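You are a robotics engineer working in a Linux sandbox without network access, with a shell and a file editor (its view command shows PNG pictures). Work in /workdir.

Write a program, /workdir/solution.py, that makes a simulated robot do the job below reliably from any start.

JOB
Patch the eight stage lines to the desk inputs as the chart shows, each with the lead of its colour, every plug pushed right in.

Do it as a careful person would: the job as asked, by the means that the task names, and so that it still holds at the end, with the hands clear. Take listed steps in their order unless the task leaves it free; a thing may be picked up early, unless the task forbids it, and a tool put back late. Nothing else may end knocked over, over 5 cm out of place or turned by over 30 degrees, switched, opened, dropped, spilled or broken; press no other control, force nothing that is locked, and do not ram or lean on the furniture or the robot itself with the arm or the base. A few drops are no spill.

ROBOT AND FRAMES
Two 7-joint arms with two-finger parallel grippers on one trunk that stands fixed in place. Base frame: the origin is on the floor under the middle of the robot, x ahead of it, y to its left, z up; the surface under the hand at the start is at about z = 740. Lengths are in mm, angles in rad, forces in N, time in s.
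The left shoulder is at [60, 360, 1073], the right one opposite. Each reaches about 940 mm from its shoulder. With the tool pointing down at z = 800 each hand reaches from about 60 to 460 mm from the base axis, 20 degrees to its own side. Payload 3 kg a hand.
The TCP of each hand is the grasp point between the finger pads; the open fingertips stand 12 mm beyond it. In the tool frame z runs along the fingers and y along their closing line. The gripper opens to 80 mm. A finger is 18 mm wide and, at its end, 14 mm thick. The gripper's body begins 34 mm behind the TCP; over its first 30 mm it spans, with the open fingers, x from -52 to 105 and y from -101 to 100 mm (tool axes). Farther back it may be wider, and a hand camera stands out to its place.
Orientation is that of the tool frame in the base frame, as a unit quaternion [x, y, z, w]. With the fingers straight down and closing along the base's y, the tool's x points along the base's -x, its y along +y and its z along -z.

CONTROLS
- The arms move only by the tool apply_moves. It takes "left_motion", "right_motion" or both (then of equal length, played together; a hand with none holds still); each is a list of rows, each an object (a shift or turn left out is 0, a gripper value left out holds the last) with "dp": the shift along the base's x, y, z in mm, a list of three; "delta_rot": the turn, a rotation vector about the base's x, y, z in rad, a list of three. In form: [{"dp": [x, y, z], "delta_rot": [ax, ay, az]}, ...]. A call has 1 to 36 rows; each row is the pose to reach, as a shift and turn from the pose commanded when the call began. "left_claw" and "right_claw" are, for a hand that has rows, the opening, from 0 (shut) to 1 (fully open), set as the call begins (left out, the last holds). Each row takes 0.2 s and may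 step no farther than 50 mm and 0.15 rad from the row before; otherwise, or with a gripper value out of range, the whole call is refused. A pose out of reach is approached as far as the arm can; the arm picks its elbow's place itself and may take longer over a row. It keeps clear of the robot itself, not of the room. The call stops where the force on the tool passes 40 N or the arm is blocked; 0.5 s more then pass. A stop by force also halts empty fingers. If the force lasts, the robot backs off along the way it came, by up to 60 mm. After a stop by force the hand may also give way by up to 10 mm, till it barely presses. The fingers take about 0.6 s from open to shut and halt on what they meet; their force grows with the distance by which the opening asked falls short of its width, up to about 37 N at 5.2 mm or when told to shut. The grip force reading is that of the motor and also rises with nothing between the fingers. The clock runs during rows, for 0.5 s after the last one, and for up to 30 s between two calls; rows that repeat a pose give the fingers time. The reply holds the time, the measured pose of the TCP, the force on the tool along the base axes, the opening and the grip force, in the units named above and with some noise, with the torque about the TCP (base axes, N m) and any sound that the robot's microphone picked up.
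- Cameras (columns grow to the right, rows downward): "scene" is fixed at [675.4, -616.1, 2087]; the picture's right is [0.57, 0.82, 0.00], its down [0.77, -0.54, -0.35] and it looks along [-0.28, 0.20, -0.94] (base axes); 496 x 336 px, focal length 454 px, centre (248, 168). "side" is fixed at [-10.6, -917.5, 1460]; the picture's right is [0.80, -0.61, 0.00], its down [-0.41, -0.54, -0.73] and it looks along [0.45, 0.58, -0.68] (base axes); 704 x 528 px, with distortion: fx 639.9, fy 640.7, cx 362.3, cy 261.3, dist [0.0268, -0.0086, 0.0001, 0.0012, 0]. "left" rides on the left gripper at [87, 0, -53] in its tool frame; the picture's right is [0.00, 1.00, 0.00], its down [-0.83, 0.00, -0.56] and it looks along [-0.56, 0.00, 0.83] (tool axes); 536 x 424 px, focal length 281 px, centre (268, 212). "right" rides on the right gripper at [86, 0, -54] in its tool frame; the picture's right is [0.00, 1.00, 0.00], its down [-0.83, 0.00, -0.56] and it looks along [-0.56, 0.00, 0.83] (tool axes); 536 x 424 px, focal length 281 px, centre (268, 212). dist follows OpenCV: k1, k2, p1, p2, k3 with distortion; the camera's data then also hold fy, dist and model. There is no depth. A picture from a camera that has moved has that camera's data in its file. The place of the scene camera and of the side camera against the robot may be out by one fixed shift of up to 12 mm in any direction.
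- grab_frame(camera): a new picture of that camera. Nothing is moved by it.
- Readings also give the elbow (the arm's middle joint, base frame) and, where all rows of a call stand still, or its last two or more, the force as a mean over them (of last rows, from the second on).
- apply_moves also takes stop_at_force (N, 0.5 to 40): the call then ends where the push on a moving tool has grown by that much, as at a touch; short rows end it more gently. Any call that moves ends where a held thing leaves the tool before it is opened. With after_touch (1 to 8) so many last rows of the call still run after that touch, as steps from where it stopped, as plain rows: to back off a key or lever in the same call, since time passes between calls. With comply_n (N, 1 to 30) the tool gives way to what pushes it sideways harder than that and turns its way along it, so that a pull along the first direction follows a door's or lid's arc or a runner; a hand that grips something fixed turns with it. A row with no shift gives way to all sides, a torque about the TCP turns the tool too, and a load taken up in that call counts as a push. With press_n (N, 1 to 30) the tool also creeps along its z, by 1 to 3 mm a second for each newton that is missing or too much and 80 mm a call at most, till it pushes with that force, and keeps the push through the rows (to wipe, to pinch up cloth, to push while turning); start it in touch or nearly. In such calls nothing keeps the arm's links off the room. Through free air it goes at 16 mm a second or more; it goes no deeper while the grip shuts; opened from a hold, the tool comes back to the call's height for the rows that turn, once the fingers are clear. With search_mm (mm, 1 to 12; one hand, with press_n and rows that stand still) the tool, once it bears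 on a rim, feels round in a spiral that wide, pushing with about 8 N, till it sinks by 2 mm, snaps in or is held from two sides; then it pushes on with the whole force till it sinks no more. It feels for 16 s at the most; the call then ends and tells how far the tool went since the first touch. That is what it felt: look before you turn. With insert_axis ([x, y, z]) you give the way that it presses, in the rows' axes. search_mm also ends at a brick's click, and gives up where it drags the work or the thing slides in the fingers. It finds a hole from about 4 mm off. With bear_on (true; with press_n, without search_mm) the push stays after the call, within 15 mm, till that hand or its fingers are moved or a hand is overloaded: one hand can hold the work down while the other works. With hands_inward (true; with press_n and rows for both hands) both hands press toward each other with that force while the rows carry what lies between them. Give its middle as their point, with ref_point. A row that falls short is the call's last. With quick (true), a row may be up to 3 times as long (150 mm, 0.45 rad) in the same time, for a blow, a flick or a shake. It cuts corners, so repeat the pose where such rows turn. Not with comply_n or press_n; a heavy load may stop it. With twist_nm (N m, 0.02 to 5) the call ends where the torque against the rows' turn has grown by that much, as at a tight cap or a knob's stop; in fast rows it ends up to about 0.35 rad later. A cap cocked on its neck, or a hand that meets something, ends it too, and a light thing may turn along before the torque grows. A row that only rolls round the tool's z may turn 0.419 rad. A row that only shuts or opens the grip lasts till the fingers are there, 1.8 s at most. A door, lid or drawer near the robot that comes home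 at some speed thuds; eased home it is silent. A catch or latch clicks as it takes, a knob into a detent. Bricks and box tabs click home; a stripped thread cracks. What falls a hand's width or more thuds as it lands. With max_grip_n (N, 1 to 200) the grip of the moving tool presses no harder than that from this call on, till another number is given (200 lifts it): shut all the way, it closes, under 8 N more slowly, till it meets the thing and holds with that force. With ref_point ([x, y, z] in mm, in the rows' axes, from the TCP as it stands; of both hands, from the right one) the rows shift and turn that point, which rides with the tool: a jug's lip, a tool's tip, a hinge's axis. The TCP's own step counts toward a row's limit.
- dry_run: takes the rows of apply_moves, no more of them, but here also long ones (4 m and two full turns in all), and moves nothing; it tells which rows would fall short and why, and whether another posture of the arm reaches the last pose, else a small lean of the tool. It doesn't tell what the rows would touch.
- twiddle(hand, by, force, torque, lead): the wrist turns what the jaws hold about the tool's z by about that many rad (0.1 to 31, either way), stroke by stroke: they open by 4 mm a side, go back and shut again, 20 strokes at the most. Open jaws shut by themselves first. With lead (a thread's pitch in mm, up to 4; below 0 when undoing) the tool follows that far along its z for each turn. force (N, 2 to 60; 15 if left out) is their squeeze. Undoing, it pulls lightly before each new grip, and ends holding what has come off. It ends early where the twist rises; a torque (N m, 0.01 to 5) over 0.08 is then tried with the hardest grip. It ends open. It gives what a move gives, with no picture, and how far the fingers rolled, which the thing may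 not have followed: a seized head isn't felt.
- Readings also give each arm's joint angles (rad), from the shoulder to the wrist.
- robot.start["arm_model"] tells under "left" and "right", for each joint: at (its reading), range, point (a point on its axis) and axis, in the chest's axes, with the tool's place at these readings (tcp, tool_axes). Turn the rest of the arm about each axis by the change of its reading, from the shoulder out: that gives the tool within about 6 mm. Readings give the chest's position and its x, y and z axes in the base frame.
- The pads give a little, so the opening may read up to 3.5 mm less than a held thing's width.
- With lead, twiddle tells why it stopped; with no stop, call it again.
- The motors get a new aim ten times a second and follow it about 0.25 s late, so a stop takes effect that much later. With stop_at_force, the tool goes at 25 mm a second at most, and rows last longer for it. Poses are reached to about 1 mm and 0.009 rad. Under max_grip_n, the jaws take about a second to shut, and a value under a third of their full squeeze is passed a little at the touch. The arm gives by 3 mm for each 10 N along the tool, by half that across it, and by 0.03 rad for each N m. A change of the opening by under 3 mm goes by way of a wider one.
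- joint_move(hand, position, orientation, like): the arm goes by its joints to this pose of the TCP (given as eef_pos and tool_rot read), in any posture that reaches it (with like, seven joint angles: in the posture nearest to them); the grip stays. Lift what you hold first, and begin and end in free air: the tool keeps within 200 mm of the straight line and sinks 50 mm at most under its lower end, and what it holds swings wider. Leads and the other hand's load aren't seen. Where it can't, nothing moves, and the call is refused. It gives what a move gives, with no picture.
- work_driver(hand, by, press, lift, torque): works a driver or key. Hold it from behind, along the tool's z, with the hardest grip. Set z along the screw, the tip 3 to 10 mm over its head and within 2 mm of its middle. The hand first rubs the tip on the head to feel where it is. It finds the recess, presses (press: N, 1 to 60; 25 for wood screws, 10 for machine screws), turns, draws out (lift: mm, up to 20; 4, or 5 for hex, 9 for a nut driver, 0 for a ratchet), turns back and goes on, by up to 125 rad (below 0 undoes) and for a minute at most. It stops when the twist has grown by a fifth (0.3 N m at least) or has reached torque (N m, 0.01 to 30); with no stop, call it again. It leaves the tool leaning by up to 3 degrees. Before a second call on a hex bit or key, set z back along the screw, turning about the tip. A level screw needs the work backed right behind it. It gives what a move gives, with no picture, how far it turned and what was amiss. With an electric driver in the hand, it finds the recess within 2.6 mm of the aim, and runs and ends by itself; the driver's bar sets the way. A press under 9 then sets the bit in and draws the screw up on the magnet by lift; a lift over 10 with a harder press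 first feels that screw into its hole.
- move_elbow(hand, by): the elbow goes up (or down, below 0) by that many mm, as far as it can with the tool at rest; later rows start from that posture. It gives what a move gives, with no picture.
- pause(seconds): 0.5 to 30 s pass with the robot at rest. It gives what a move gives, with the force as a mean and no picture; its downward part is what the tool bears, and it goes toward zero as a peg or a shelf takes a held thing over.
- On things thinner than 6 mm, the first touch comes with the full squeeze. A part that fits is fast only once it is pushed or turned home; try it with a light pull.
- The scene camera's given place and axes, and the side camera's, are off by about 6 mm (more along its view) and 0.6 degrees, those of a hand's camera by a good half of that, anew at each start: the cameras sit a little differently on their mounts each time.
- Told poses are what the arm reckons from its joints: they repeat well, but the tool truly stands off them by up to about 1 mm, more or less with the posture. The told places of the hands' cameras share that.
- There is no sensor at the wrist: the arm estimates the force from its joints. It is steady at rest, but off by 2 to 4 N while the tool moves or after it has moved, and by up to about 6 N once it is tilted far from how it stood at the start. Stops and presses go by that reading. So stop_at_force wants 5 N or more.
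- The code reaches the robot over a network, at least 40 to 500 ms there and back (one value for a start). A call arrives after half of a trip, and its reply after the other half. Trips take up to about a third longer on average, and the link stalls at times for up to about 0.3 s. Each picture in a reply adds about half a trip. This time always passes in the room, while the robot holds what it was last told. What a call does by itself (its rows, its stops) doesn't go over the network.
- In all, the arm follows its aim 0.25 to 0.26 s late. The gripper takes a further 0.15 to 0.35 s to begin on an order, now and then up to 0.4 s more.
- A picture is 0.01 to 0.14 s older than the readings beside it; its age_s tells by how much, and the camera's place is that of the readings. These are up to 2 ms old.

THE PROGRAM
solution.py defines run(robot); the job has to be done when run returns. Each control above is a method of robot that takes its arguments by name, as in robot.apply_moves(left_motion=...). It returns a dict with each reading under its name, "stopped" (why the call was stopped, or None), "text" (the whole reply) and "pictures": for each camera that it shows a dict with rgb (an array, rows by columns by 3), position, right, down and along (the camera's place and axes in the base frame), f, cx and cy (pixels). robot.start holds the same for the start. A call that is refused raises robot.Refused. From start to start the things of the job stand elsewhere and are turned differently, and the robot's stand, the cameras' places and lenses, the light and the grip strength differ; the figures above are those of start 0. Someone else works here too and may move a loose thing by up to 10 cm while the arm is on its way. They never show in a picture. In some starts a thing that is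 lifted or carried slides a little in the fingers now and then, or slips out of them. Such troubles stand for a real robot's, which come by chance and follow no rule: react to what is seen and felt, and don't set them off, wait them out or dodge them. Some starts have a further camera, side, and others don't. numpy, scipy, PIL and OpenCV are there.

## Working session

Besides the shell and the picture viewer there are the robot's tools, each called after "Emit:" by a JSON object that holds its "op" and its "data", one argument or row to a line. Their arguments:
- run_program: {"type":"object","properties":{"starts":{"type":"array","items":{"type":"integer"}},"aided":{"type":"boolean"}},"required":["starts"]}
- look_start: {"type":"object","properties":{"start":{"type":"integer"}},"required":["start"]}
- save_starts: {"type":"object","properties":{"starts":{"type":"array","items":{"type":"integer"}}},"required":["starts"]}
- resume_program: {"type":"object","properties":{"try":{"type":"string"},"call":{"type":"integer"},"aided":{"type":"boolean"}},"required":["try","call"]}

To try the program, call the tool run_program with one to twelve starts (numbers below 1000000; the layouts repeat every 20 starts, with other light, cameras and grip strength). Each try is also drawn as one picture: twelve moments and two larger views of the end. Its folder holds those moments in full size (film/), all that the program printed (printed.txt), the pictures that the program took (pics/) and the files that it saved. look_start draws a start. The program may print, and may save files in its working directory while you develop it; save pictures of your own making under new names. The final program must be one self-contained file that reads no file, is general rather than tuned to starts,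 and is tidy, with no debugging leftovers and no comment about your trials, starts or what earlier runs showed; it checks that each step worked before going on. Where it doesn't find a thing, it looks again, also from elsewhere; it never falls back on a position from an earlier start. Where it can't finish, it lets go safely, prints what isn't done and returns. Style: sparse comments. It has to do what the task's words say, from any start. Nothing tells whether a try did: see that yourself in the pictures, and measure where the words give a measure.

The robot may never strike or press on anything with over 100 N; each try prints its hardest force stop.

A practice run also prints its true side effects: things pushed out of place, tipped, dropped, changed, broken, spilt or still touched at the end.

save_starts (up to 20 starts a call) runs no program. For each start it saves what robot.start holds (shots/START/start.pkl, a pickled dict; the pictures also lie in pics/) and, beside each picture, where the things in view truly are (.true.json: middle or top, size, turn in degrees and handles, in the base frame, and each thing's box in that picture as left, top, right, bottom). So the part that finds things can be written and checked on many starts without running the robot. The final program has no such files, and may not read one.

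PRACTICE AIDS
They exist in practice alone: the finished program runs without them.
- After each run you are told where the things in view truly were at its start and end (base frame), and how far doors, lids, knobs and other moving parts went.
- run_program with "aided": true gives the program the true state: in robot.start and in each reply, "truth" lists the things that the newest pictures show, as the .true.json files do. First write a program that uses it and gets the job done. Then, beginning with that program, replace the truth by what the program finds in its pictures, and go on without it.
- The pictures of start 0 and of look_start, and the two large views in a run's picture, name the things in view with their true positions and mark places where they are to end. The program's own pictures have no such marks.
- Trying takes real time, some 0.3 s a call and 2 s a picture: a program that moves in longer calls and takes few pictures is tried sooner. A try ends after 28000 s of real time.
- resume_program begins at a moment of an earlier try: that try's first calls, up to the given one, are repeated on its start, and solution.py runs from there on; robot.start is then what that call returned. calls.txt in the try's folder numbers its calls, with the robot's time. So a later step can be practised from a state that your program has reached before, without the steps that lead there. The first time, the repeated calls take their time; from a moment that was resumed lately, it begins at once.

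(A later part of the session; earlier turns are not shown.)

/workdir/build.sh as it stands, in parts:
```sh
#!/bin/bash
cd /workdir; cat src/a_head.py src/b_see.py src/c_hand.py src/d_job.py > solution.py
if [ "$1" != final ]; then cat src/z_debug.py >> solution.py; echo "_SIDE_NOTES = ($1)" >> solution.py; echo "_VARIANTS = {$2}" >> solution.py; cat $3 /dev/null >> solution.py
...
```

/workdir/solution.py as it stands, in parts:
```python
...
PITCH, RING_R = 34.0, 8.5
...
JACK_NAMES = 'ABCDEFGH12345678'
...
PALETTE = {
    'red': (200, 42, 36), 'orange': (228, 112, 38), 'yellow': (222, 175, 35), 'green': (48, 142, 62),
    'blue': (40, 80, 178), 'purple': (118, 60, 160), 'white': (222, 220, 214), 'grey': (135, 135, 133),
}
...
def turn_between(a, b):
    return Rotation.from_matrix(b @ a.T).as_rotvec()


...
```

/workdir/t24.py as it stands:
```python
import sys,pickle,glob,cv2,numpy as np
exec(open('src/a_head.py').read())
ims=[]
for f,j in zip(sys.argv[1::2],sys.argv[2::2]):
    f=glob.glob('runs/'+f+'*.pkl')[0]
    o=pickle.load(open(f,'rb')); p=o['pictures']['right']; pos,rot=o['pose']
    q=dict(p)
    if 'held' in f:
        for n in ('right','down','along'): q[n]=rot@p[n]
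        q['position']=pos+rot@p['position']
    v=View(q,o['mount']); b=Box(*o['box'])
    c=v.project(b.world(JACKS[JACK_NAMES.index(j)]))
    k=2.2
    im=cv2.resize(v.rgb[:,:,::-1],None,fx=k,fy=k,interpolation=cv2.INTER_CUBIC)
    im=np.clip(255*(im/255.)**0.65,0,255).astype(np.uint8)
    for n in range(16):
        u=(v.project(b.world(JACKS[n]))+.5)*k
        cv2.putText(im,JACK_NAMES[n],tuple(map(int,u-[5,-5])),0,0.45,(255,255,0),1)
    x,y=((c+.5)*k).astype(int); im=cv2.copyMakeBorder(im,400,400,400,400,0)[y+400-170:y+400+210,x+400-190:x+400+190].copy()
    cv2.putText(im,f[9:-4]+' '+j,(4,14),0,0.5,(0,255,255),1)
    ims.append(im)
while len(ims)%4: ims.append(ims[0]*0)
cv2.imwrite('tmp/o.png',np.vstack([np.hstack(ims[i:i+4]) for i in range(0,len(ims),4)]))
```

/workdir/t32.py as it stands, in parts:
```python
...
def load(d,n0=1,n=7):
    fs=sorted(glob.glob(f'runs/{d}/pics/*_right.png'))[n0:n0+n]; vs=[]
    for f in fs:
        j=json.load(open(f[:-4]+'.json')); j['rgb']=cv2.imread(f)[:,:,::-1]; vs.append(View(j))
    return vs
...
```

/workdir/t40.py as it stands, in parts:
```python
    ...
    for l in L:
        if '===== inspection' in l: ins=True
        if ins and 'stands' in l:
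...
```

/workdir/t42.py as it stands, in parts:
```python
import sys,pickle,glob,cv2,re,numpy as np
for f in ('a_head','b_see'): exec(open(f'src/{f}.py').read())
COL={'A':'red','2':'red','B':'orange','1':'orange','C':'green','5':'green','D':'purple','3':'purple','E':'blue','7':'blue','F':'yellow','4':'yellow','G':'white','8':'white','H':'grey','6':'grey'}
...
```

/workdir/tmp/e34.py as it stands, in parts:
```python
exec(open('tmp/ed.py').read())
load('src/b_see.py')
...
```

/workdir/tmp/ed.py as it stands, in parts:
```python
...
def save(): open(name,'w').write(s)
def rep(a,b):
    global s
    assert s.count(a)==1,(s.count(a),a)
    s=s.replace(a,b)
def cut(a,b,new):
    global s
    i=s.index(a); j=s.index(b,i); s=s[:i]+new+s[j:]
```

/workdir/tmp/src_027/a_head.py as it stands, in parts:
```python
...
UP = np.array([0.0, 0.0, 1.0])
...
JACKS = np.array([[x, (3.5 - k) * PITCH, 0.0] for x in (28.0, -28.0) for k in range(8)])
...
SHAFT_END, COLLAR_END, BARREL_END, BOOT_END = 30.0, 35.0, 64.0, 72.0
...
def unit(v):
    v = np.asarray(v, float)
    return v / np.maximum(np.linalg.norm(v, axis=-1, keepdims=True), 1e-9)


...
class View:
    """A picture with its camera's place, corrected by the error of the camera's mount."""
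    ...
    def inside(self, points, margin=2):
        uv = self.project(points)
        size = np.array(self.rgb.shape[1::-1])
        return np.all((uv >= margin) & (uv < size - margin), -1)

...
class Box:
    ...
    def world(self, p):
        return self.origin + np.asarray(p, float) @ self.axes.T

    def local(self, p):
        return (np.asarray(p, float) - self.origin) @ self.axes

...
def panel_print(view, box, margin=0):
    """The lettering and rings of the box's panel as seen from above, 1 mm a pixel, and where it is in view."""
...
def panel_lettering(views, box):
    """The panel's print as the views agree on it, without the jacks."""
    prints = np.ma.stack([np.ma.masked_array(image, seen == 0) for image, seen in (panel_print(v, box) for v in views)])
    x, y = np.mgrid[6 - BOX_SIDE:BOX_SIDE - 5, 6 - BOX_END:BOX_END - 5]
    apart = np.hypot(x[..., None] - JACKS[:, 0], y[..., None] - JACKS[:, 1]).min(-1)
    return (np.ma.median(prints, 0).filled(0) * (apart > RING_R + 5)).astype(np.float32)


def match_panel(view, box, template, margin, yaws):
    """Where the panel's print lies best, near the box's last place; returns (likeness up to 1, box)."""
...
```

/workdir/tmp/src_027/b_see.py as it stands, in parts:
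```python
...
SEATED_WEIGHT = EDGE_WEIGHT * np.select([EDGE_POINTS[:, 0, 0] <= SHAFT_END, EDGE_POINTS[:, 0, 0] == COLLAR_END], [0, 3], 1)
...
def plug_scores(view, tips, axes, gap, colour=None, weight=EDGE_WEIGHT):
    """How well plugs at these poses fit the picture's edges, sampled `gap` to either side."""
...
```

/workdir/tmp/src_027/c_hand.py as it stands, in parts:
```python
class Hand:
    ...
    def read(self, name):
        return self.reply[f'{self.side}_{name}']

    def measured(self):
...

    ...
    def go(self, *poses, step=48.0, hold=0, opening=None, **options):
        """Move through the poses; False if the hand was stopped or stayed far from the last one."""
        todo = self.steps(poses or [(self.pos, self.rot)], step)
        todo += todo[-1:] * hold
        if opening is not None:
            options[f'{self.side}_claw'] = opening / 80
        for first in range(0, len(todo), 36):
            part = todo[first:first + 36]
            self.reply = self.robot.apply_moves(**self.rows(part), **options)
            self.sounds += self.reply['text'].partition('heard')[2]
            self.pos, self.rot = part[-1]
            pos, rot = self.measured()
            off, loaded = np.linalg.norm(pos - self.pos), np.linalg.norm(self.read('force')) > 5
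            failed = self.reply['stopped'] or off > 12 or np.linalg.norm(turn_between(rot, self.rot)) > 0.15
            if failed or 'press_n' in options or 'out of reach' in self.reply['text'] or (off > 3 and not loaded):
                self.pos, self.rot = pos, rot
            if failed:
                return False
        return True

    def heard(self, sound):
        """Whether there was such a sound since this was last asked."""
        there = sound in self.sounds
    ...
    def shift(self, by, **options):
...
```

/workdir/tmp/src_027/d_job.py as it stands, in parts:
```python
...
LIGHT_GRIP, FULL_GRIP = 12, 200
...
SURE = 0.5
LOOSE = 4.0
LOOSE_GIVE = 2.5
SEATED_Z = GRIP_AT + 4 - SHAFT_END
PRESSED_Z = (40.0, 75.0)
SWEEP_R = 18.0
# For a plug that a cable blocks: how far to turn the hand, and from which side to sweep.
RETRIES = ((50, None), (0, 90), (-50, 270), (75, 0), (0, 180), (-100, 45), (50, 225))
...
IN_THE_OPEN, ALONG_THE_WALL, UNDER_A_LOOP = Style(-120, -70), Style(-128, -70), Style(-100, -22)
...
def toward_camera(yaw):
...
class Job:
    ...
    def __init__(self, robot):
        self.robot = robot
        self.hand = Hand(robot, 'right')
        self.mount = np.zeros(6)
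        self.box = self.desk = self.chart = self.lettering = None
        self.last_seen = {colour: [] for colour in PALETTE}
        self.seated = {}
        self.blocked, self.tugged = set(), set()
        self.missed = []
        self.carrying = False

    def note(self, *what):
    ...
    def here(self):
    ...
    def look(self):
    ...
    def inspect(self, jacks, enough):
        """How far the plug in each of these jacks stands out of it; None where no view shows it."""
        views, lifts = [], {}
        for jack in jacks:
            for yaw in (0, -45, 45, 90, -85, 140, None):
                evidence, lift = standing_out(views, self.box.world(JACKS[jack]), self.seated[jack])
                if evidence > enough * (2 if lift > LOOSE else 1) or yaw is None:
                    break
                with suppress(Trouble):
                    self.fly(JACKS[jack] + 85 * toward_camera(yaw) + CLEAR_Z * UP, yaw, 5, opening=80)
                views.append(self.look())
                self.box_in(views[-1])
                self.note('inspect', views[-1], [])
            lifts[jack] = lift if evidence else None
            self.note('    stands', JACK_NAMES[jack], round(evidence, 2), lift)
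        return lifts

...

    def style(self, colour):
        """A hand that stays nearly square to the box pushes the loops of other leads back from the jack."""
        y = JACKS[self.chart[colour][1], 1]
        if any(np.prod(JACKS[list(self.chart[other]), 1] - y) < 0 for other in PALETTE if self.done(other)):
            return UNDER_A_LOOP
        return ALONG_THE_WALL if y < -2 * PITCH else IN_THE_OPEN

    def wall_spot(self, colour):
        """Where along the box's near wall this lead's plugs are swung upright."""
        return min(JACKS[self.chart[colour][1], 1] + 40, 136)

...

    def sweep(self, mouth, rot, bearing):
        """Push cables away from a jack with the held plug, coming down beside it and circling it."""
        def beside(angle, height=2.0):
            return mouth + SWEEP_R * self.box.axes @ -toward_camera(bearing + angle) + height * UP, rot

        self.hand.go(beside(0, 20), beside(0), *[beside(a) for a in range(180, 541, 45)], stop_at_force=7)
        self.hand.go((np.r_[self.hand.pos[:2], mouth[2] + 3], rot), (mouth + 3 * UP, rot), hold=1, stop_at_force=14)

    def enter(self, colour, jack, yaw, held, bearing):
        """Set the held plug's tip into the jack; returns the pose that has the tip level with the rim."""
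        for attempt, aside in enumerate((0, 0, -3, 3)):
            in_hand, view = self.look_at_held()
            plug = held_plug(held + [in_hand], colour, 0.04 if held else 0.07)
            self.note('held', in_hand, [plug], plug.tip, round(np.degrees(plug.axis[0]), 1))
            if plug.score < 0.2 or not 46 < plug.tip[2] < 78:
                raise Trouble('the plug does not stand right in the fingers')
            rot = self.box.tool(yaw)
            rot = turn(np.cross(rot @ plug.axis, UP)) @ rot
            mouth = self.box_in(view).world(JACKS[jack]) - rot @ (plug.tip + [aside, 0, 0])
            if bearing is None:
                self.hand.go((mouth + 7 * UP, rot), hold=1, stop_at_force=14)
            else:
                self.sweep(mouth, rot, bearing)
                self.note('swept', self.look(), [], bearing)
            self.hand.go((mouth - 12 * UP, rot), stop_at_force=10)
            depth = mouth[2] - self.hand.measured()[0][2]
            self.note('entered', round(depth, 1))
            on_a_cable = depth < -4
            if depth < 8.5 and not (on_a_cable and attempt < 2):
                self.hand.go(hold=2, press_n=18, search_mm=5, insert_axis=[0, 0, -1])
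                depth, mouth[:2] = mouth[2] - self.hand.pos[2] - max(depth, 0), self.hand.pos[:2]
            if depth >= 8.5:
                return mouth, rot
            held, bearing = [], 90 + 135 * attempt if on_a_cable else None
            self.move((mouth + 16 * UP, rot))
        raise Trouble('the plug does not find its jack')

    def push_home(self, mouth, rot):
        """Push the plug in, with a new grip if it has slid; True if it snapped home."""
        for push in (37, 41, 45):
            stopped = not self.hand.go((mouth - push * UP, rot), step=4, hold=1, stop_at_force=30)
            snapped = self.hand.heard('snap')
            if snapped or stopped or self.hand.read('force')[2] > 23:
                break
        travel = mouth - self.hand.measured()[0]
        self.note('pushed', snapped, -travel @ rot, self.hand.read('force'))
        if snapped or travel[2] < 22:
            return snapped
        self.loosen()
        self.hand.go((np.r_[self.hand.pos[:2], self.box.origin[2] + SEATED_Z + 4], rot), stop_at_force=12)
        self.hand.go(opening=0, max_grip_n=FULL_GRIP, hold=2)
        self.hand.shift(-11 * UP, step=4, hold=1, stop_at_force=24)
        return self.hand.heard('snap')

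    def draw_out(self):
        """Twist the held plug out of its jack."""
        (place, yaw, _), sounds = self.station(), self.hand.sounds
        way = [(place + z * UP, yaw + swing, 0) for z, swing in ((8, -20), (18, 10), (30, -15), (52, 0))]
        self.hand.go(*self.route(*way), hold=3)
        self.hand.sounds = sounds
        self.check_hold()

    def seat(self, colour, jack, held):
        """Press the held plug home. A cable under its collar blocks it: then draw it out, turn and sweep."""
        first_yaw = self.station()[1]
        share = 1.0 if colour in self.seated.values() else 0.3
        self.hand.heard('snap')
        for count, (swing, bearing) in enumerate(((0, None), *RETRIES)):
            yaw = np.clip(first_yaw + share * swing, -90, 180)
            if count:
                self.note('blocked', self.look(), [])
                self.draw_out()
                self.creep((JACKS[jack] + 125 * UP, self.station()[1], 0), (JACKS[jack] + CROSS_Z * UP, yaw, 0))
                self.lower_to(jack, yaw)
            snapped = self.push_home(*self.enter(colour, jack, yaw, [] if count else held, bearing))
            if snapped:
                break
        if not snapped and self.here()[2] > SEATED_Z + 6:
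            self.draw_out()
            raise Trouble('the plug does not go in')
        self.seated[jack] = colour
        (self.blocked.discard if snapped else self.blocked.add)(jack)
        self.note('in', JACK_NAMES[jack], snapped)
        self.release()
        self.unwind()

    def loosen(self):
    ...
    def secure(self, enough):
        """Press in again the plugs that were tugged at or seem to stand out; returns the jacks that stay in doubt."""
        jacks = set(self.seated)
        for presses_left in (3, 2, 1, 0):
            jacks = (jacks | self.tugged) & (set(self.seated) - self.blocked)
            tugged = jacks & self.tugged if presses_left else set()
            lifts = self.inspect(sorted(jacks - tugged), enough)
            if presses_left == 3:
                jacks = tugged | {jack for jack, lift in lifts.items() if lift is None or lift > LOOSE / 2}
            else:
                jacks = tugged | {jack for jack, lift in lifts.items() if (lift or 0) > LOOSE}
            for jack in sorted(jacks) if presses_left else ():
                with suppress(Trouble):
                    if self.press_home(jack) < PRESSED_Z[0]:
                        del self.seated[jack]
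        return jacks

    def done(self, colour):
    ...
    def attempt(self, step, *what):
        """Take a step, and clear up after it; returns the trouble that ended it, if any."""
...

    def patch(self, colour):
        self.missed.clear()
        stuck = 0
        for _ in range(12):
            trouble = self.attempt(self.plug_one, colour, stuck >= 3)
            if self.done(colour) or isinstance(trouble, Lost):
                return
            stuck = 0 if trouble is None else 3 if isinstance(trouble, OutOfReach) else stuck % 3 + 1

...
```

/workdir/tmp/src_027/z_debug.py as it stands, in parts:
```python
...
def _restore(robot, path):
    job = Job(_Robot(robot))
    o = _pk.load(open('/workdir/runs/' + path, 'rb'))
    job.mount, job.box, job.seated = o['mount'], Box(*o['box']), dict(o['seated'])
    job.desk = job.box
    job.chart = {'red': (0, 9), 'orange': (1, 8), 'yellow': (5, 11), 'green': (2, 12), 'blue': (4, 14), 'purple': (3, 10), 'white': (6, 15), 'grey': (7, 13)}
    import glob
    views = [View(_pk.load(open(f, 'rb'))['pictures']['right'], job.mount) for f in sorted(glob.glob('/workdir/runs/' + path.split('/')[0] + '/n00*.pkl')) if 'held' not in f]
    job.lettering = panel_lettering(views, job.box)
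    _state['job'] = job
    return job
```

View /workdir/tmp/o.png

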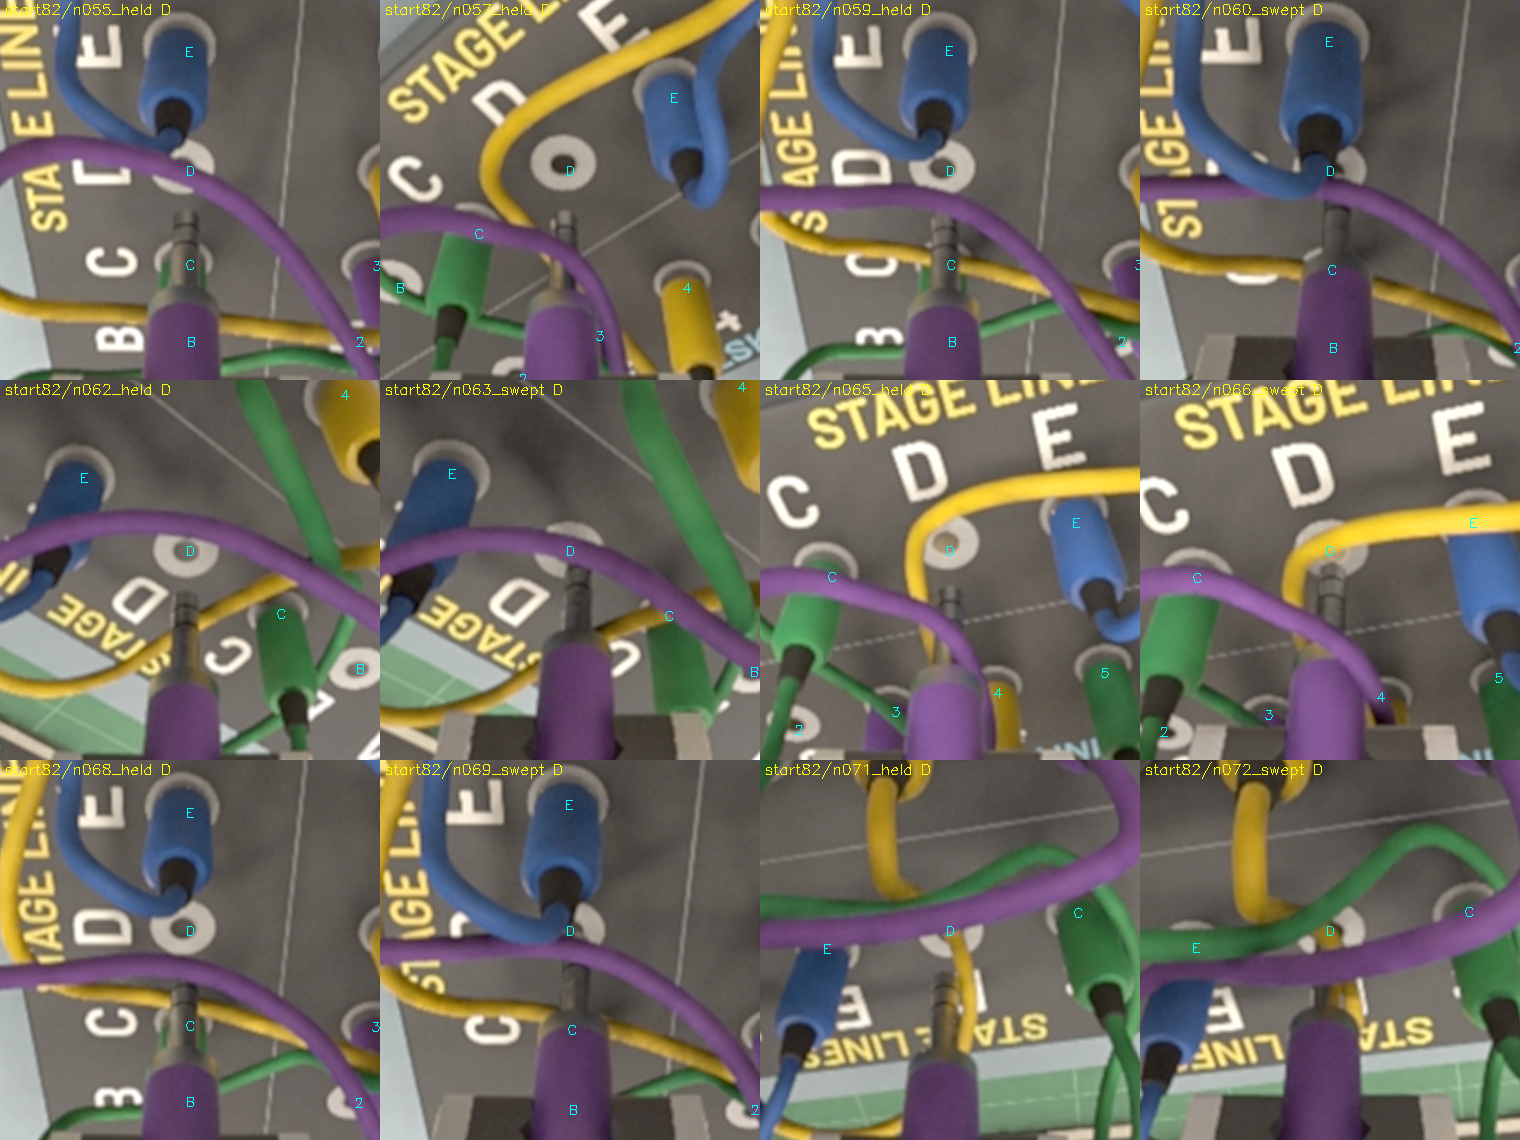

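```bash
cd /workdir && cat > t44.py <<'E'
import re,glob,sys
def z(l): 
    m=re.search(r'p=\[\s*(\S+)\s+(\S+)\s+(\S+?)\s*\] F=\[(.*?)\] w=(\S+)',l); return f"({m.group(1)},{m.group(2)},{m.group(3)}){'X' if 'stopped' in l else ''}" if m else l[:30]
for d in sorted(glob.glob('runs/02[5-7]_*')):
    L=open(d+'/log.txt').read().split('\n')
    for i,l in enumerate(L):
        if '_swept' in l:
            e=next(x for x in L[i:] if x.startswith('entered'))
            p=next(x for x in L[i:] if x.startswith('pushed') or 'TROUBLE' in x or '_held' in x)
            print(d[14:],l.split()[-1],z(L[i-2]),z(L[i-1]),e,p[:13])
E
python3 t44.py
```

```text
60 90 (28.5,0.1,61.6) (28.,18.1,63.) entered 12.3 pushed False 
60 270 (28.6,-1.2,73.8)X (26.9,16.3,64.9) entered 11.2 pushed True [
63 90 (27.9,-1.1,61.1) (27.7,17.1,62.6) entered 11.3 pushed True [
65 90 (29.2,-101.7,63.9) (29.5,-83.2,65.5) entered 2.2 pushed True [
65 90 (-27.8,32.7,63.3) (-27.5,50.6,63.7) entered 12.2 pushed True [
68 90 (27.5,-1.3,61.) (27.8,17.4,61.9) entered 13.2 pushed False 
68 270 (29.,-0.1,64.4)X (26.1,15.7,61.9) entered 3.4 pushed False 
68 0 (27.8,-1.,60.7)X (27.5,16.5,64.1) entered 10.3 pushed False 
68 180 (46.,16.8,55.1) (27.9,17.1,56.1) entered 3.5 pushed False 
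68 45 (28.8,33.8,62.9)X (27.4,18.,64.8) entered 11.6 pushed True [
73 90 (29.5,-0.1,62.4) (28.9,17.8,63.4) entered 11.8 pushed False 
73 270 (24.7,1.1,61.)X (30.8,15.8,64.6) entered 3.0 pushed False 
73 0 (31.3,0.3,62.5)X (28.9,16.8,65.9) entered 2.9 pushed False 
73 180 (48.2,17.4,55.9) (30.5,16.9,57.2) entered -0.1 pushed False 
73 45 (28.7,31.8,63.7)X (27.5,16.3,65.) entered 11.4 pushed False 
73 225 (41.7,29.7,65.9) (29.5,17.1,67.1) entered 3.7 pushed False 
74 90 (28.7,-0.5,61.) (29.1,17.7,61.8) entered 2.4 pushed True [
79 90 (-25.4,1.9,71.2)X (-27.6,-16.,64.) entered 9.4 pushed False 
79 90 (28.6,-0.2,60.3) (28.6,17.7,61.6) entered 12.3 pushed True [
80 90 (26.6,-103.,60.) (26.8,-84.6,61.5) entered 11.8 pushed True [
80 90 (31.6,0.6,59.5)X (27.4,17.1,60.7) entered 10.7 pushed True [
82 90 (26.6,-0.6,62.2) (27.,17.4,63.1) entered 11.6 pushed False 
82 270 (33.8,33.1,63.6)X (26.,17.7,65.6) entered 2.4 pushed False 
82 0 (30.7,0.1,60.)X (27.7,17.4,63.8) entered 11.3 pushed False 
82 180 (45.4,16.5,65.1) (27.,16.9,66.3) entered 4.6 pushed False 
82 45 (26.3,33.4,64.6)X (28.1,17.,65.7) entered 11.7 pushed False 
82 225 (40.4,28.1,62.5) (27.6,15.9,63.6) entered 2.2 n076_held [('
```

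```bash
cd /workdir && cat > t45.py <<'E'
import re,glob,sys
out=[]
for d in sorted(glob.glob('runs/02[5-7]_*')):
    L=open(d+'/log.txt').read().split('\n')
    if not any(l.startswith('in 3') for l in L): continue
    i=next(k for k,l in enumerate(L) if l.startswith('in 3'))
    j=next(k for k in range(i,len(L)) if '_held' in L[k])
    out.append(f"{d[5:]}/{L[j][:4]} D")
print(' '.join(out[int(sys.argv[1]):int(sys.argv[2])]))
E
python3 t24.py $(python3 t45.py 0 16)
```

```text
(no output)
```

View /workdir/tmp/o.png

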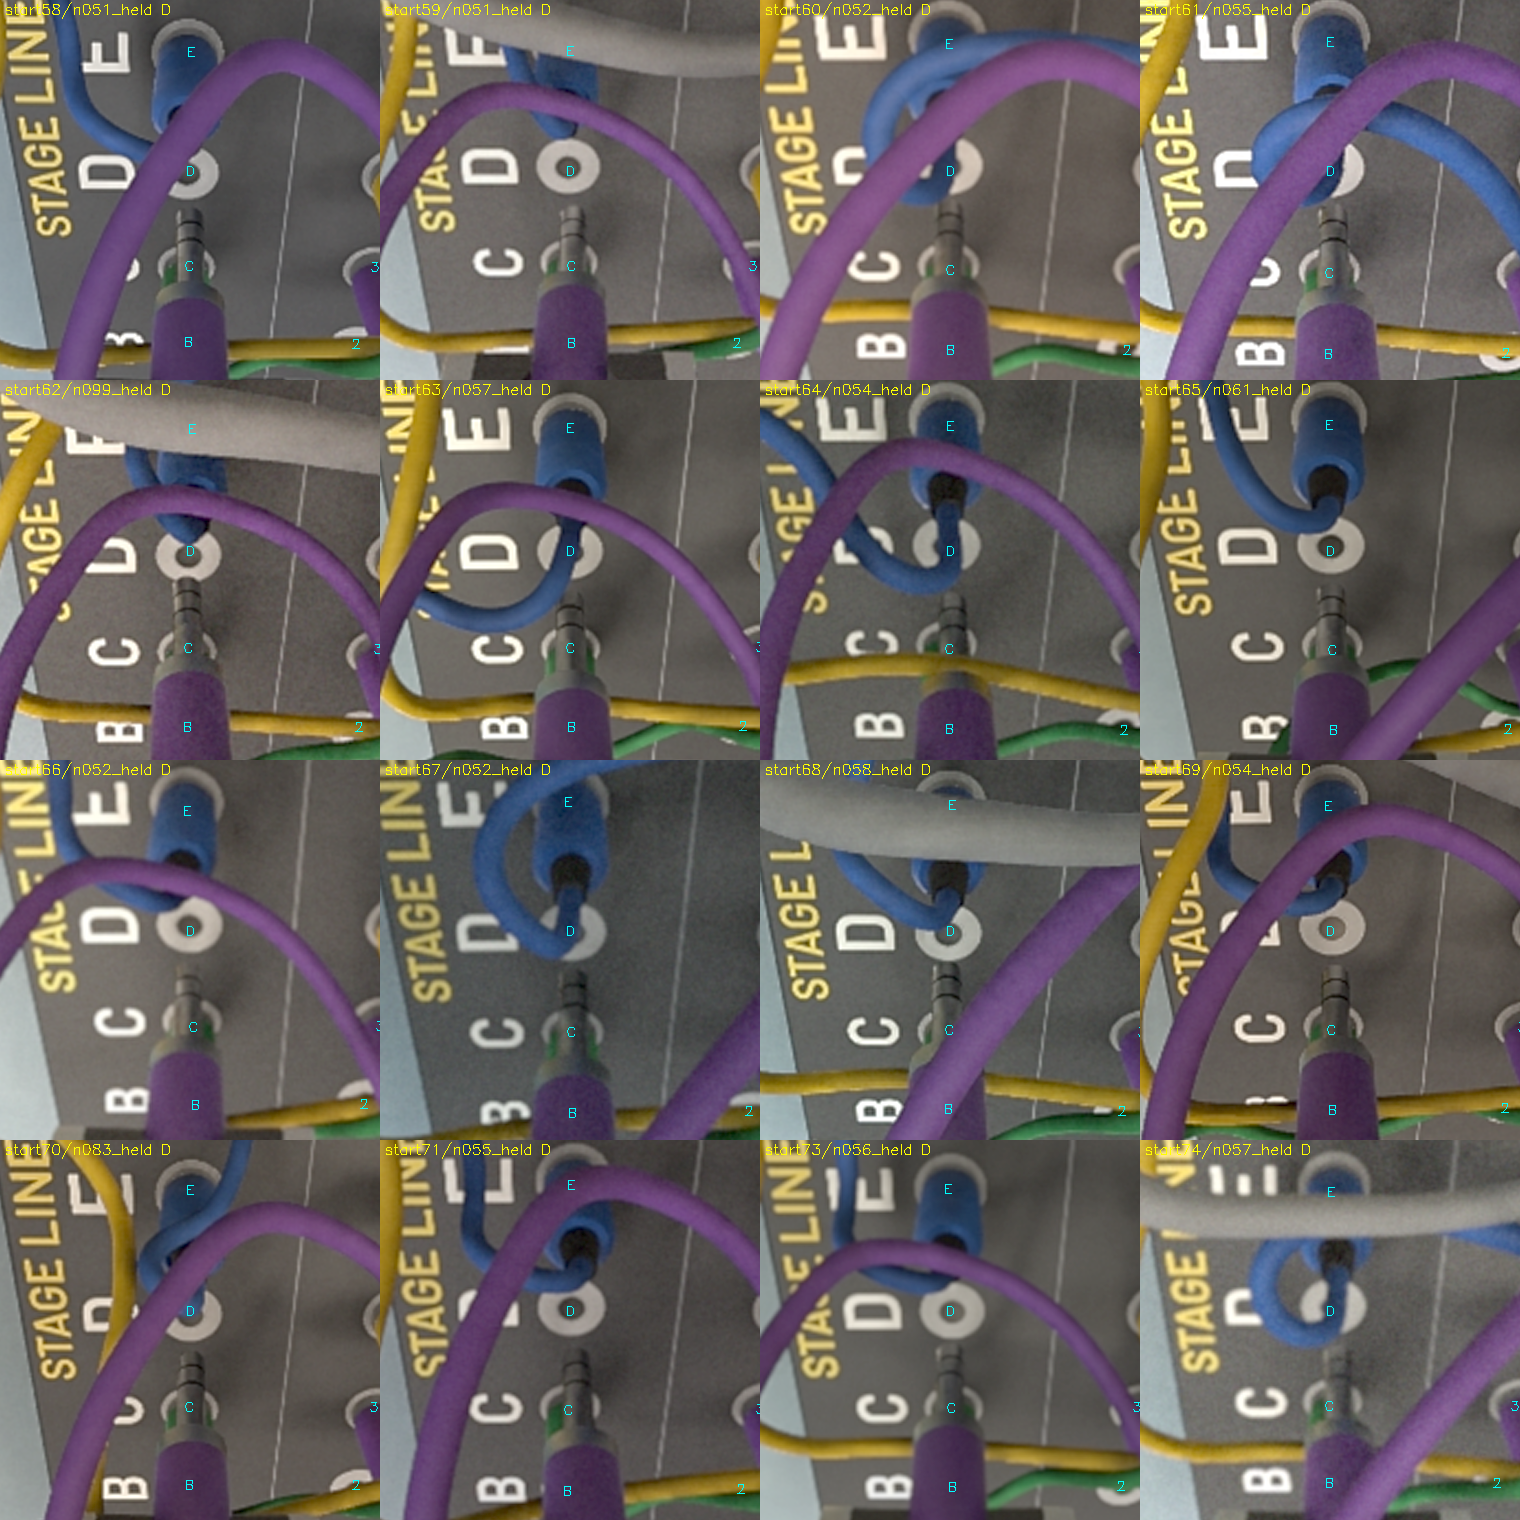

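```bash
cd /workdir && sed -e "s/in 3/in 4/g; s/} D\"/} F\"/" t45.py > t46.py && python3 t24.py $(python3 t46.py 6 18)
```

```text
(no output)
```

View /workdir/tmp/o.png

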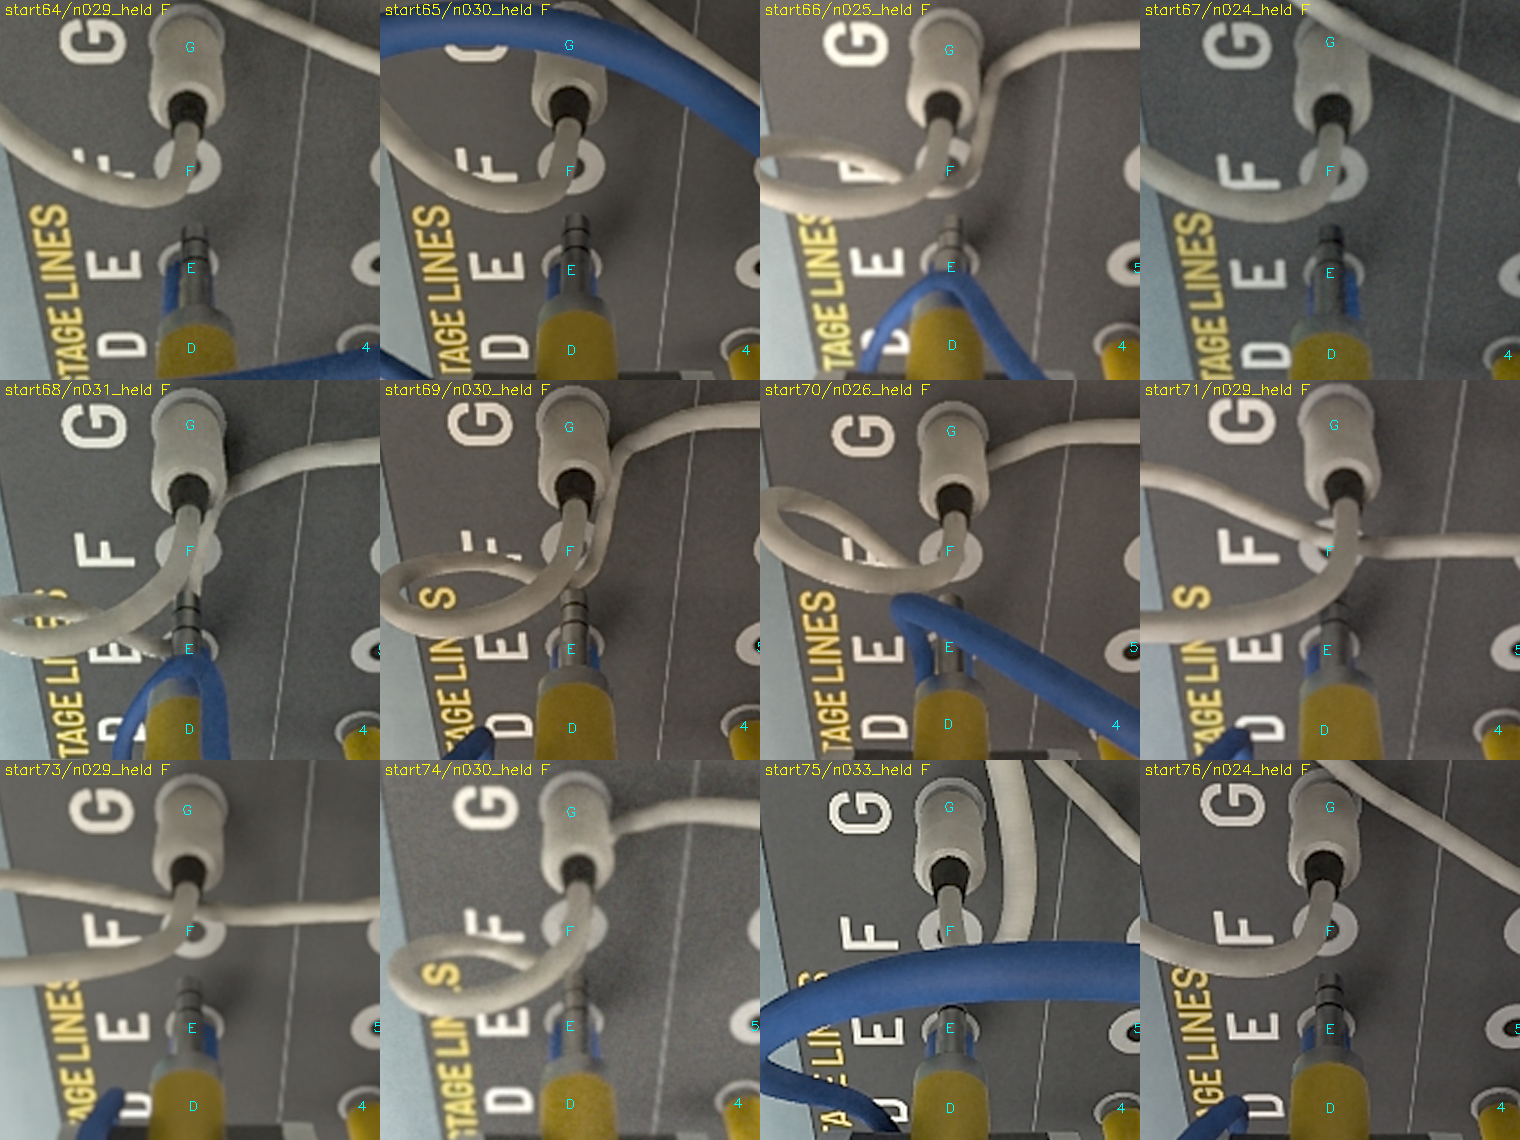

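```bash
cd /workdir && nproc && cat > t47.py <<'E'
import sys,pickle,glob,cv2,re,numpy as np
from multiprocessing import Pool
for f in ('a_head','b_see','c_hand','d_job'): exec(open(f'src/{f}.py').read())
cv2.setNumThreads(1)
def curves(view,jack,colour):
    lifts = np.arange(-4, 24, 0.5)
    tips, axes = jack + np.outer(lifts - SHAFT_END, UP), np.tile(UP, (len(lifts), 1))
    if view.inside(jack + np.outer([0, 55], UP), 12).all():
        return plug_scores(view, tips, axes, 1.0, colour, SEATED_WEIGHT), unit(view.pos - jack - 25 * UP)[2], np.linalg.norm(view.pos-jack)
    return np.zeros(len(lifts)),1,999
def one(d):
    L=open(d+'/log.txt').read()
    if '===== inspection' not in L: return d,None
    L=L[L.rindex('===== inspection'):]
    names=re.findall(r'(n\d+_inspect)',L)
    early=[pickle.load(open(f,'rb')) for f in sorted(glob.glob(d+'/n00*.pkl')) if 'held' not in f]
    b0=Box(*early[0]['box'])
    let=panel_lettering([View(o['pictures']['right'],o['mount']) for o in early],b0)
    out=[]
    for n in names:
        o=pickle.load(open(f'{d}/{n}.pkl','rb')); v=View(o['pictures']['right'],o['mount']); b=Box(*o['box'])
        like,b2=match_panel(v,b,let,7,np.arange(-2.5,2.6,0.5))
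        shown=panel_print(v,b)[1].mean()
        if like<0.3 or shown<0.45: b2=b
        out.append(dict(n=n,like=like,shown=shown,shift=b.local(b2.origin),seated=o['seated'],
            raw={j:curves(v,b.world(JACKS[j]),c) for j,c in o['seated'].items()},
            reg={j:curves(v,b2.world(JACKS[j]),c) for j,c in o['seated'].items()}))
    return d,out
with Pool(4) as p: R=dict(p.map(one,sorted(glob.glob('runs/02[5-7]_*'))))
pickle.dump({k:v for k,v in R.items() if v},open('tmp/insp.pkl','wb'))
E
time python3 t47.py && cat > t48.py <<'E'
import pickle,numpy as np
R=pickle.load(open('tmp/insp.pkl','rb')); N='ABCDEFGH12345678'
lifts=np.arange(-4,24,0.5)
for d,o in list(R.items())[::3]: print(d[5:],len(o),np.round(np.median([x['shift'] for x in o],0),1),np.round(np.std([x['shift'] for x in o],0),1),np.round(np.median([x['like'] for x in o]),2))
for key in ('raw','reg'):
    A=[]
    for d,o in R.items():
        for j in range(16):
            t=sum(x[key][j][0]*(x[key][j][0].max()>0.28)*(x[key][j][1]<0.87) for x in o)
            A.append((d[14:],N[j],round(float(t.max()),2),lifts[np.argmax(t)]))
    l=np.array([a[3] for a in A if a[2]>0])
    print(key,len(l),dict(zip(*[x.tolist() for x in np.unique(l,return_counts=True)])))
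    print([a for a in A if a[3]>=2 or a[2]==0])
E
python3 t48.py
```

```text
2
025_start58 12 [ 0.1 -0.3  0. ] [0.6 0.9 0. ] 0.58
025_start61 20 [-0.2 -0.2  0. ] [0.7 0.7 0. ] 0.59
025_start64 15 [-0.1 -0.3  0. ] [0.6 0.8 0. ] 0.58
026_start67 28 [0. 0. 0.] [0.4 0.5 0. ] 0.57
026_start70 29 [ 0.  -0.3  0. ] [0.5 0.6 0. ] 0.64
026_start74 36 [0.3 0.1 0. ] [0.5 0.6 0. ] 0.62
026_start77 9 [ 0.1 -0.   0. ] [0.1 0.2 0. ] 0.51
027_start80 9 [ 0.6 -0.5  0. ] [0.2 0.3 0. ] 0.58
027_start83 21 [-0.6 -0.5  0. ] [0.5 0.5 0. ] 0.67
027_start86 20 [-0.6  0.3  0. ] [0.6 0.7 0. ] 0.58
027_start92 11 [ 0.1 -0.8  0. ] [0.5 0.7 0. ] 0.59
raw 491 {-4.0: 2, -3.5: 5, -3.0: 16, -2.5: 9, -2.0: 5, -1.5: 10, -1.0: 29, -0.5: 63, 0.0: 127, 0.5: 136, 1.0: 58, 1.5: 21, 2.0: 5, 3.0: 2, 3.5: 2, 10.5: 1}
[('60', 'F', 2.98, np.float64(2.0)), ('60', '5', 0.0, np.float64(-4.0)), ('66', 'E', 0.41, np.float64(2.0)), ('67', '5', 0.74, np.float64(3.0)), ('67', '6', 3.98, np.float64(2.0)), ('73', '4', 3.73, np.float64(2.0)), ('74', '5', 0.0, np.float64(-4.0)), ('76', 'C', 0.0, np.float64(-4.0)), ('79', 'E', 0.43, np.float64(10.5)), ('79', '5', 2.71, np.float64(3.5)), ('81', '4', 1.11, np.float64(2.0)), ('82', 'C', 0.0, np.float64(-4.0)), ('82', 'D', 1.11, np.float64(3.5)), ('83', 'G', 6.98, np.float64(3.0)), ('88', '5', 0.0, np.float64(-4.0))]
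reg 489 {-4.0: 15, -3.5: 11, -3.0: 12, -2.5: 3, -2.0: 9, -1.5: 25, -1.0: 96, -0.5: 124, 0.0: 113, 0.5: 57, 1.0: 13, 1.5: 7, 2.0: 1, 2.5: 1, 3.0: 1, 9.0: 1}
[('60', 'C', 0.0, np.float64(-4.0)), ('60', '5', 0.0, np.float64(-4.0)), ('64', 'C', 0.0, np.float64(-4.0)), ('67', '5', 0.86, np.float64(2.0)), ('76', 'C', 0.0, np.float64(-4.0)), ('79', 'E', 0.42, np.float64(9.0)), ('79', '5', 2.56, np.float64(2.5)), ('81', '4', 0.0, np.float64(-4.0)), ('82', 'C', 0.0, np.float64(-4.0)), ('83', 'G', 5.74, np.float64(3.0)), ('88', '5', 0.0, np.float64(-4.0))]
real	0m41.831s
user	1m17.687s
sys	0m0.670s
```

```bash
cd /workdir && cat > tmp/e60.py <<'E'
exec(open('tmp/ed.py').read())
load('src/c_hand.py')
rep("""            off, loaded = np.linalg.norm(pos - self.pos), np.linalg.norm(self.read('force')) > 5
            failed = self.reply['stopped'] or off > 12 or np.linalg.norm(turn_between(rot, self.rot)) > 0.15
            if failed or 'press_n' in options or 'out of reach' in self.reply['text'] or (off > 3 and not loaded):
""","""            off, load = np.linalg.norm(pos - self.pos), np.linalg.norm(self.read('force'))
            failed = self.reply['stopped'] or off > 12 + load / 5 or np.linalg.norm(turn_between(rot, self.rot)) > 0.15
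            if failed or 'press_n' in options or 'out of reach' in self.reply['text'] or (off > 3 and load <= 5):
""")
save()
load('src/d_job.py')
rep("LOOSE = 4.0\n","PROUD = 2.1\n")
rep("SWEEP_R = 18.0\n","SWEEP_R, PASS_R = 18.0, 15.0\n")
rep("self.blocked, self.tugged = set(), set()","self.blocked, self.tugged, self.strained = set(), set(), set()")
rep('''"""How far the plug in each of these jacks stands out of it; None where no view shows it."""''',
    '''"""How far at least the plug in each of these jacks stands out of it; None where no view shows it."""''')
rep("enough * (2 if lift > LOOSE else 1)","enough * (3 if lift > PROUD else 1)")
rep("lifts[jack] = lift if evidence else None","lifts[jack] = lift - 0.9 / evidence if evidence else None")
cut("    def style(self, colour):","    def wall_spot",'''    def under_a_loop(self, jack):
        return any(np.prod(JACKS[list(self.chart[colour]), 1] - JACKS[jack, 1]) < 0
                   for colour in PALETTE if self.done(colour))

    def style(self, colour):
        """A hand that stays nearly square to the box pushes the loops of other leads back from the jack."""
        jack = self.chart[colour][1]
        if self.under_a_loop(jack):
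            return UNDER_A_LOOP
        return ALONG_THE_WALL if JACKS[jack, 1] < -2 * PITCH else IN_THE_OPEN

''')
cut("    def sweep(self","    def enter(",'''    def sweep(self, mouth, rot, bearing, radius, arc):
        """Push cables away from a jack with the held plug: come down beside it, cross it and go round by an arc."""
        def beside(angle, height=2.5):
            return mouth + radius * self.box.axes @ -toward_camera(bearing + angle) + height * UP, rot

        self.hand.go(beside(0, 20), beside(0), *[beside(180 + a) for a in range(0, arc + 1, 45)], stop_at_force=7)
        self.hand.go((np.r_[self.hand.pos[:2], mouth[2] + 3], rot), (mouth + 3 * UP, rot), hold=1, stop_at_force=14)

''')
rep("""            if bearing is None:
                self.hand.go((mouth + 7 * UP, rot), hold=1, stop_at_force=14)
            else:
                self.sweep(mouth, rot, bearing)
                self.note('swept', self.look(), [], bearing)
""","""            if bearing is not None:
                self.sweep(mouth, rot, bearing, SWEEP_R, 360)
                self.note('swept', self.look(), [], bearing)
            elif jack == self.chart[colour][0] and self.under_a_loop(jack):
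                self.sweep(mouth, rot, 270, PASS_R, 0)
                self.note('passed', self.look(), [])
            else:
                self.hand.go((mouth + 7 * UP, rot), hold=1, stop_at_force=14)
""")
cut("    def push_home(self","    def draw_out(",'''    def push_home(self, mouth, rot):
        """Push the plug in, with a new grip if it has slid; returns at which push it snapped home, or 0."""
        for count, push in enumerate((37, 41, 45), 1):
            stopped = not self.hand.go((mouth - push * UP, rot), step=4, hold=1, stop_at_force=30)
            snapped = self.hand.heard('snap')
            if snapped or stopped or self.hand.read('force')[2] > 23:
                break
        travel = mouth - self.hand.measured()[0]
        self.note('pushed', snapped, -travel @ rot, self.hand.read('force'), count)
        if snapped or travel[2] < 22:
            return count if snapped else 0
        self.loosen()
        self.hand.go((np.r_[self.hand.pos[:2], self.box.origin[2] + SEATED_Z + 4], rot), stop_at_force=12)
        self.hand.go(opening=0, max_grip_n=FULL_GRIP, hold=2)
        snapped, height = self.hand.heard('snap'), self.hand.measured()[0][2]
        self.hand.shift(-11 * UP, step=4, hold=1, stop_at_force=24)
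        # A plug that snaps without sinking has only squashed a cable under its collar.
        snapped |= self.hand.heard('snap') and self.hand.measured()[0][2] < height - 1.5
        return count + 1 if snapped else 0

''')
rep("""            snapped = self.push_home(*self.enter(colour, jack, yaw, [] if count else held, bearing))
            if snapped:
                break
        if not snapped and self.here()[2] > SEATED_Z + 6:
""","""            pushes = self.push_home(*self.enter(colour, jack, yaw, [] if count else held, bearing))
            if pushes:
                break
        if not pushes and self.here()[2] > SEATED_Z + 6:
""")
rep("""        (self.blocked.discard if snapped else self.blocked.add)(jack)
        self.note('in', JACK_NAMES[jack], snapped)
""","""        (self.blocked.discard if pushes else self.blocked.add)(jack)
        (self.strained.add if pushes and count + pushes > 1 else self.strained.discard)(jack)
        self.note('in', JACK_NAMES[jack], pushes > 0, count, pushes)
""")
rep("""            if presses_left == 3:
                jacks = tugged | {jack for jack, lift in lifts.items() if lift is None or lift > LOOSE / 2}
            else:
                jacks = tugged | {jack for jack, lift in lifts.items() if (lift or 0) > LOOSE}
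""","""            jacks = tugged | {jack for jack, lift in lifts.items() if (presses_left == 3 if lift is None else lift > PROUD)}
""")
rep("""    def patch(self, colour):""","""    def recheck(self, jack):
        \"\"\"A plug that went in under strain may have sprung back on a cable: look, and seat it anew if so.\"\"\"
        for _ in range(2):
            if jack not in self.strained or jack not in self.seated:
                return
            self.strained.discard(jack)
            if (self.inspect([jack], 0.9)[jack] or 0) > PROUD:
                self.blocked.add(jack)
                self.attempt(self.reseat, jack)

    def patch(self, colour):""")
rep("""            trouble = self.attempt(self.plug_one, colour, stuck >= 3)
""","""            trouble = self.attempt(self.plug_one, colour, stuck >= 3)
            for jack in self.chart[colour] if self.done(colour) else ():
                self.recheck(jack)
""")
save()
E
python3 tmp/e60.py && grep -n "LOOSE" src/*.py; ./build.sh final && python3 tmp/lint.py | grep -v "undefined top"; awk 'length>125' solution.py; ./build.sh "" "" && cat mock.py | head -80
```

```text
src/d_job.py:11:LOOSE_GIVE = 2.5
src/d_job.py:193:            gap = np.minimum(gap, np.linalg.norm(points - plug.at(s), axis=1) - radius + LOOSE_GIVE)
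unused top ['run']
[]
import pickle,glob,os,sys,numpy as np
from scipy.spatial.transform import Rotation as R
lib=[]
for f in sum([glob.glob(f'/workdir/runs/{d}/*.pkl') for d in sys.argv[1:]],[]):
    o=pickle.load(open(f,'rb'))
    if 'right' in o.get('pictures',{}): lib.append(o['pictures']['right'])
class M:
    class Refused(Exception): pass
    def __init__(s):
        s.start=pickle.load(open('/workdir/shots/0/start.pkl','rb')); s.o=dict(s.start); s.n=0
    def apply_moves(s,**k):
        s.o=dict(s.o); s.o['text']='heard: snap' if s.n%400<60 else ''; s.n+=1
        for h in('left','right'):
            if h+'_motion' in k:
                rows=k[h+'_motion']; assert 1<=len(rows)<=36
                last=(np.zeros(3),R.identity())
                for r in rows:
                    c=(np.array(r['dp']),R.from_rotvec(r['delta_rot']))
                    assert np.linalg.norm(c[0]-last[0])<=50 and (c[1]*last[1].inv()).magnitude()<=.15
                    last=c
                s.o[h+'_eef_pos']=(np.array(s.o[h+'_eef_pos'])+last[0]).tolist()
                s.o[h+'_tool_rot']=(last[1]*R.from_quat(s.o[h+'_tool_rot'])).as_quat().tolist()
                if h+'_claw' in k: s.o[h+'_gripper_width']=k[h+'_claw']*80 or 13.2
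        return s.o
    def dry_run(s,**k): return dict(text='every row is in reach')
    def pause(s,**k): return s.o
    def joint_move(s,hand,position,orientation,like=None):
        s.o=dict(s.o); s.o[hand+'_eef_pos']=list(position); s.o[hand+'_tool_rot']=list(orientation); return s.o
    def grab_frame(s,camera):
        if camera!='right': return dict(pictures={camera:s.start['pictures'][camera]})
        rot=R.from_quat(s.o['right_tool_rot']).as_matrix(); c=np.array(s.o['right_eef_pos'])+rot@[86,0,-54]; a=rot@[-.56,0,.83]
        return dict(pictures={'right':min(lib,key=lambda p:np.linalg.norm(p['position']-c)+150*np.linalg.norm(p['along']-a))})
os.makedirs('/workdir/tmp/mock',exist_ok=True); os.chdir('/workdir/tmp/mock'); os.system('rm -f n0* n1* n2*')
g={}; exec(compile(open('/workdir/solution.py').read(),'/workdir/solution.py','exec'),g); g['held_plug']=lambda v,c,r=None: g['Plug']([1,0,61],[0,0,-1],.5,c); g['LEADS']=int(os.environ.get('LEADS',2)); g['run'](M())
```

```bash
cd /workdir && timeout 200 python3 mock.py 027_start79 027_start83 027_start80 > tmp/mock_out.txt 2>&1; tail -3 tmp/mock_out.txt; grep -E "^(in |=====|PULL|    stands|n[0-9]+_(passed|TROUBLE))" tmp/mock/log.txt | cut -c1-70 | sed -E 's/  */ /g' | tr '\n' ';' | cut -c1-2500
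```

```text
Gave up: the patch box is not in sight.
Not done: these leads are not patched: red, orange, yellow, green, blue, purple, white, grey.
real 1
```

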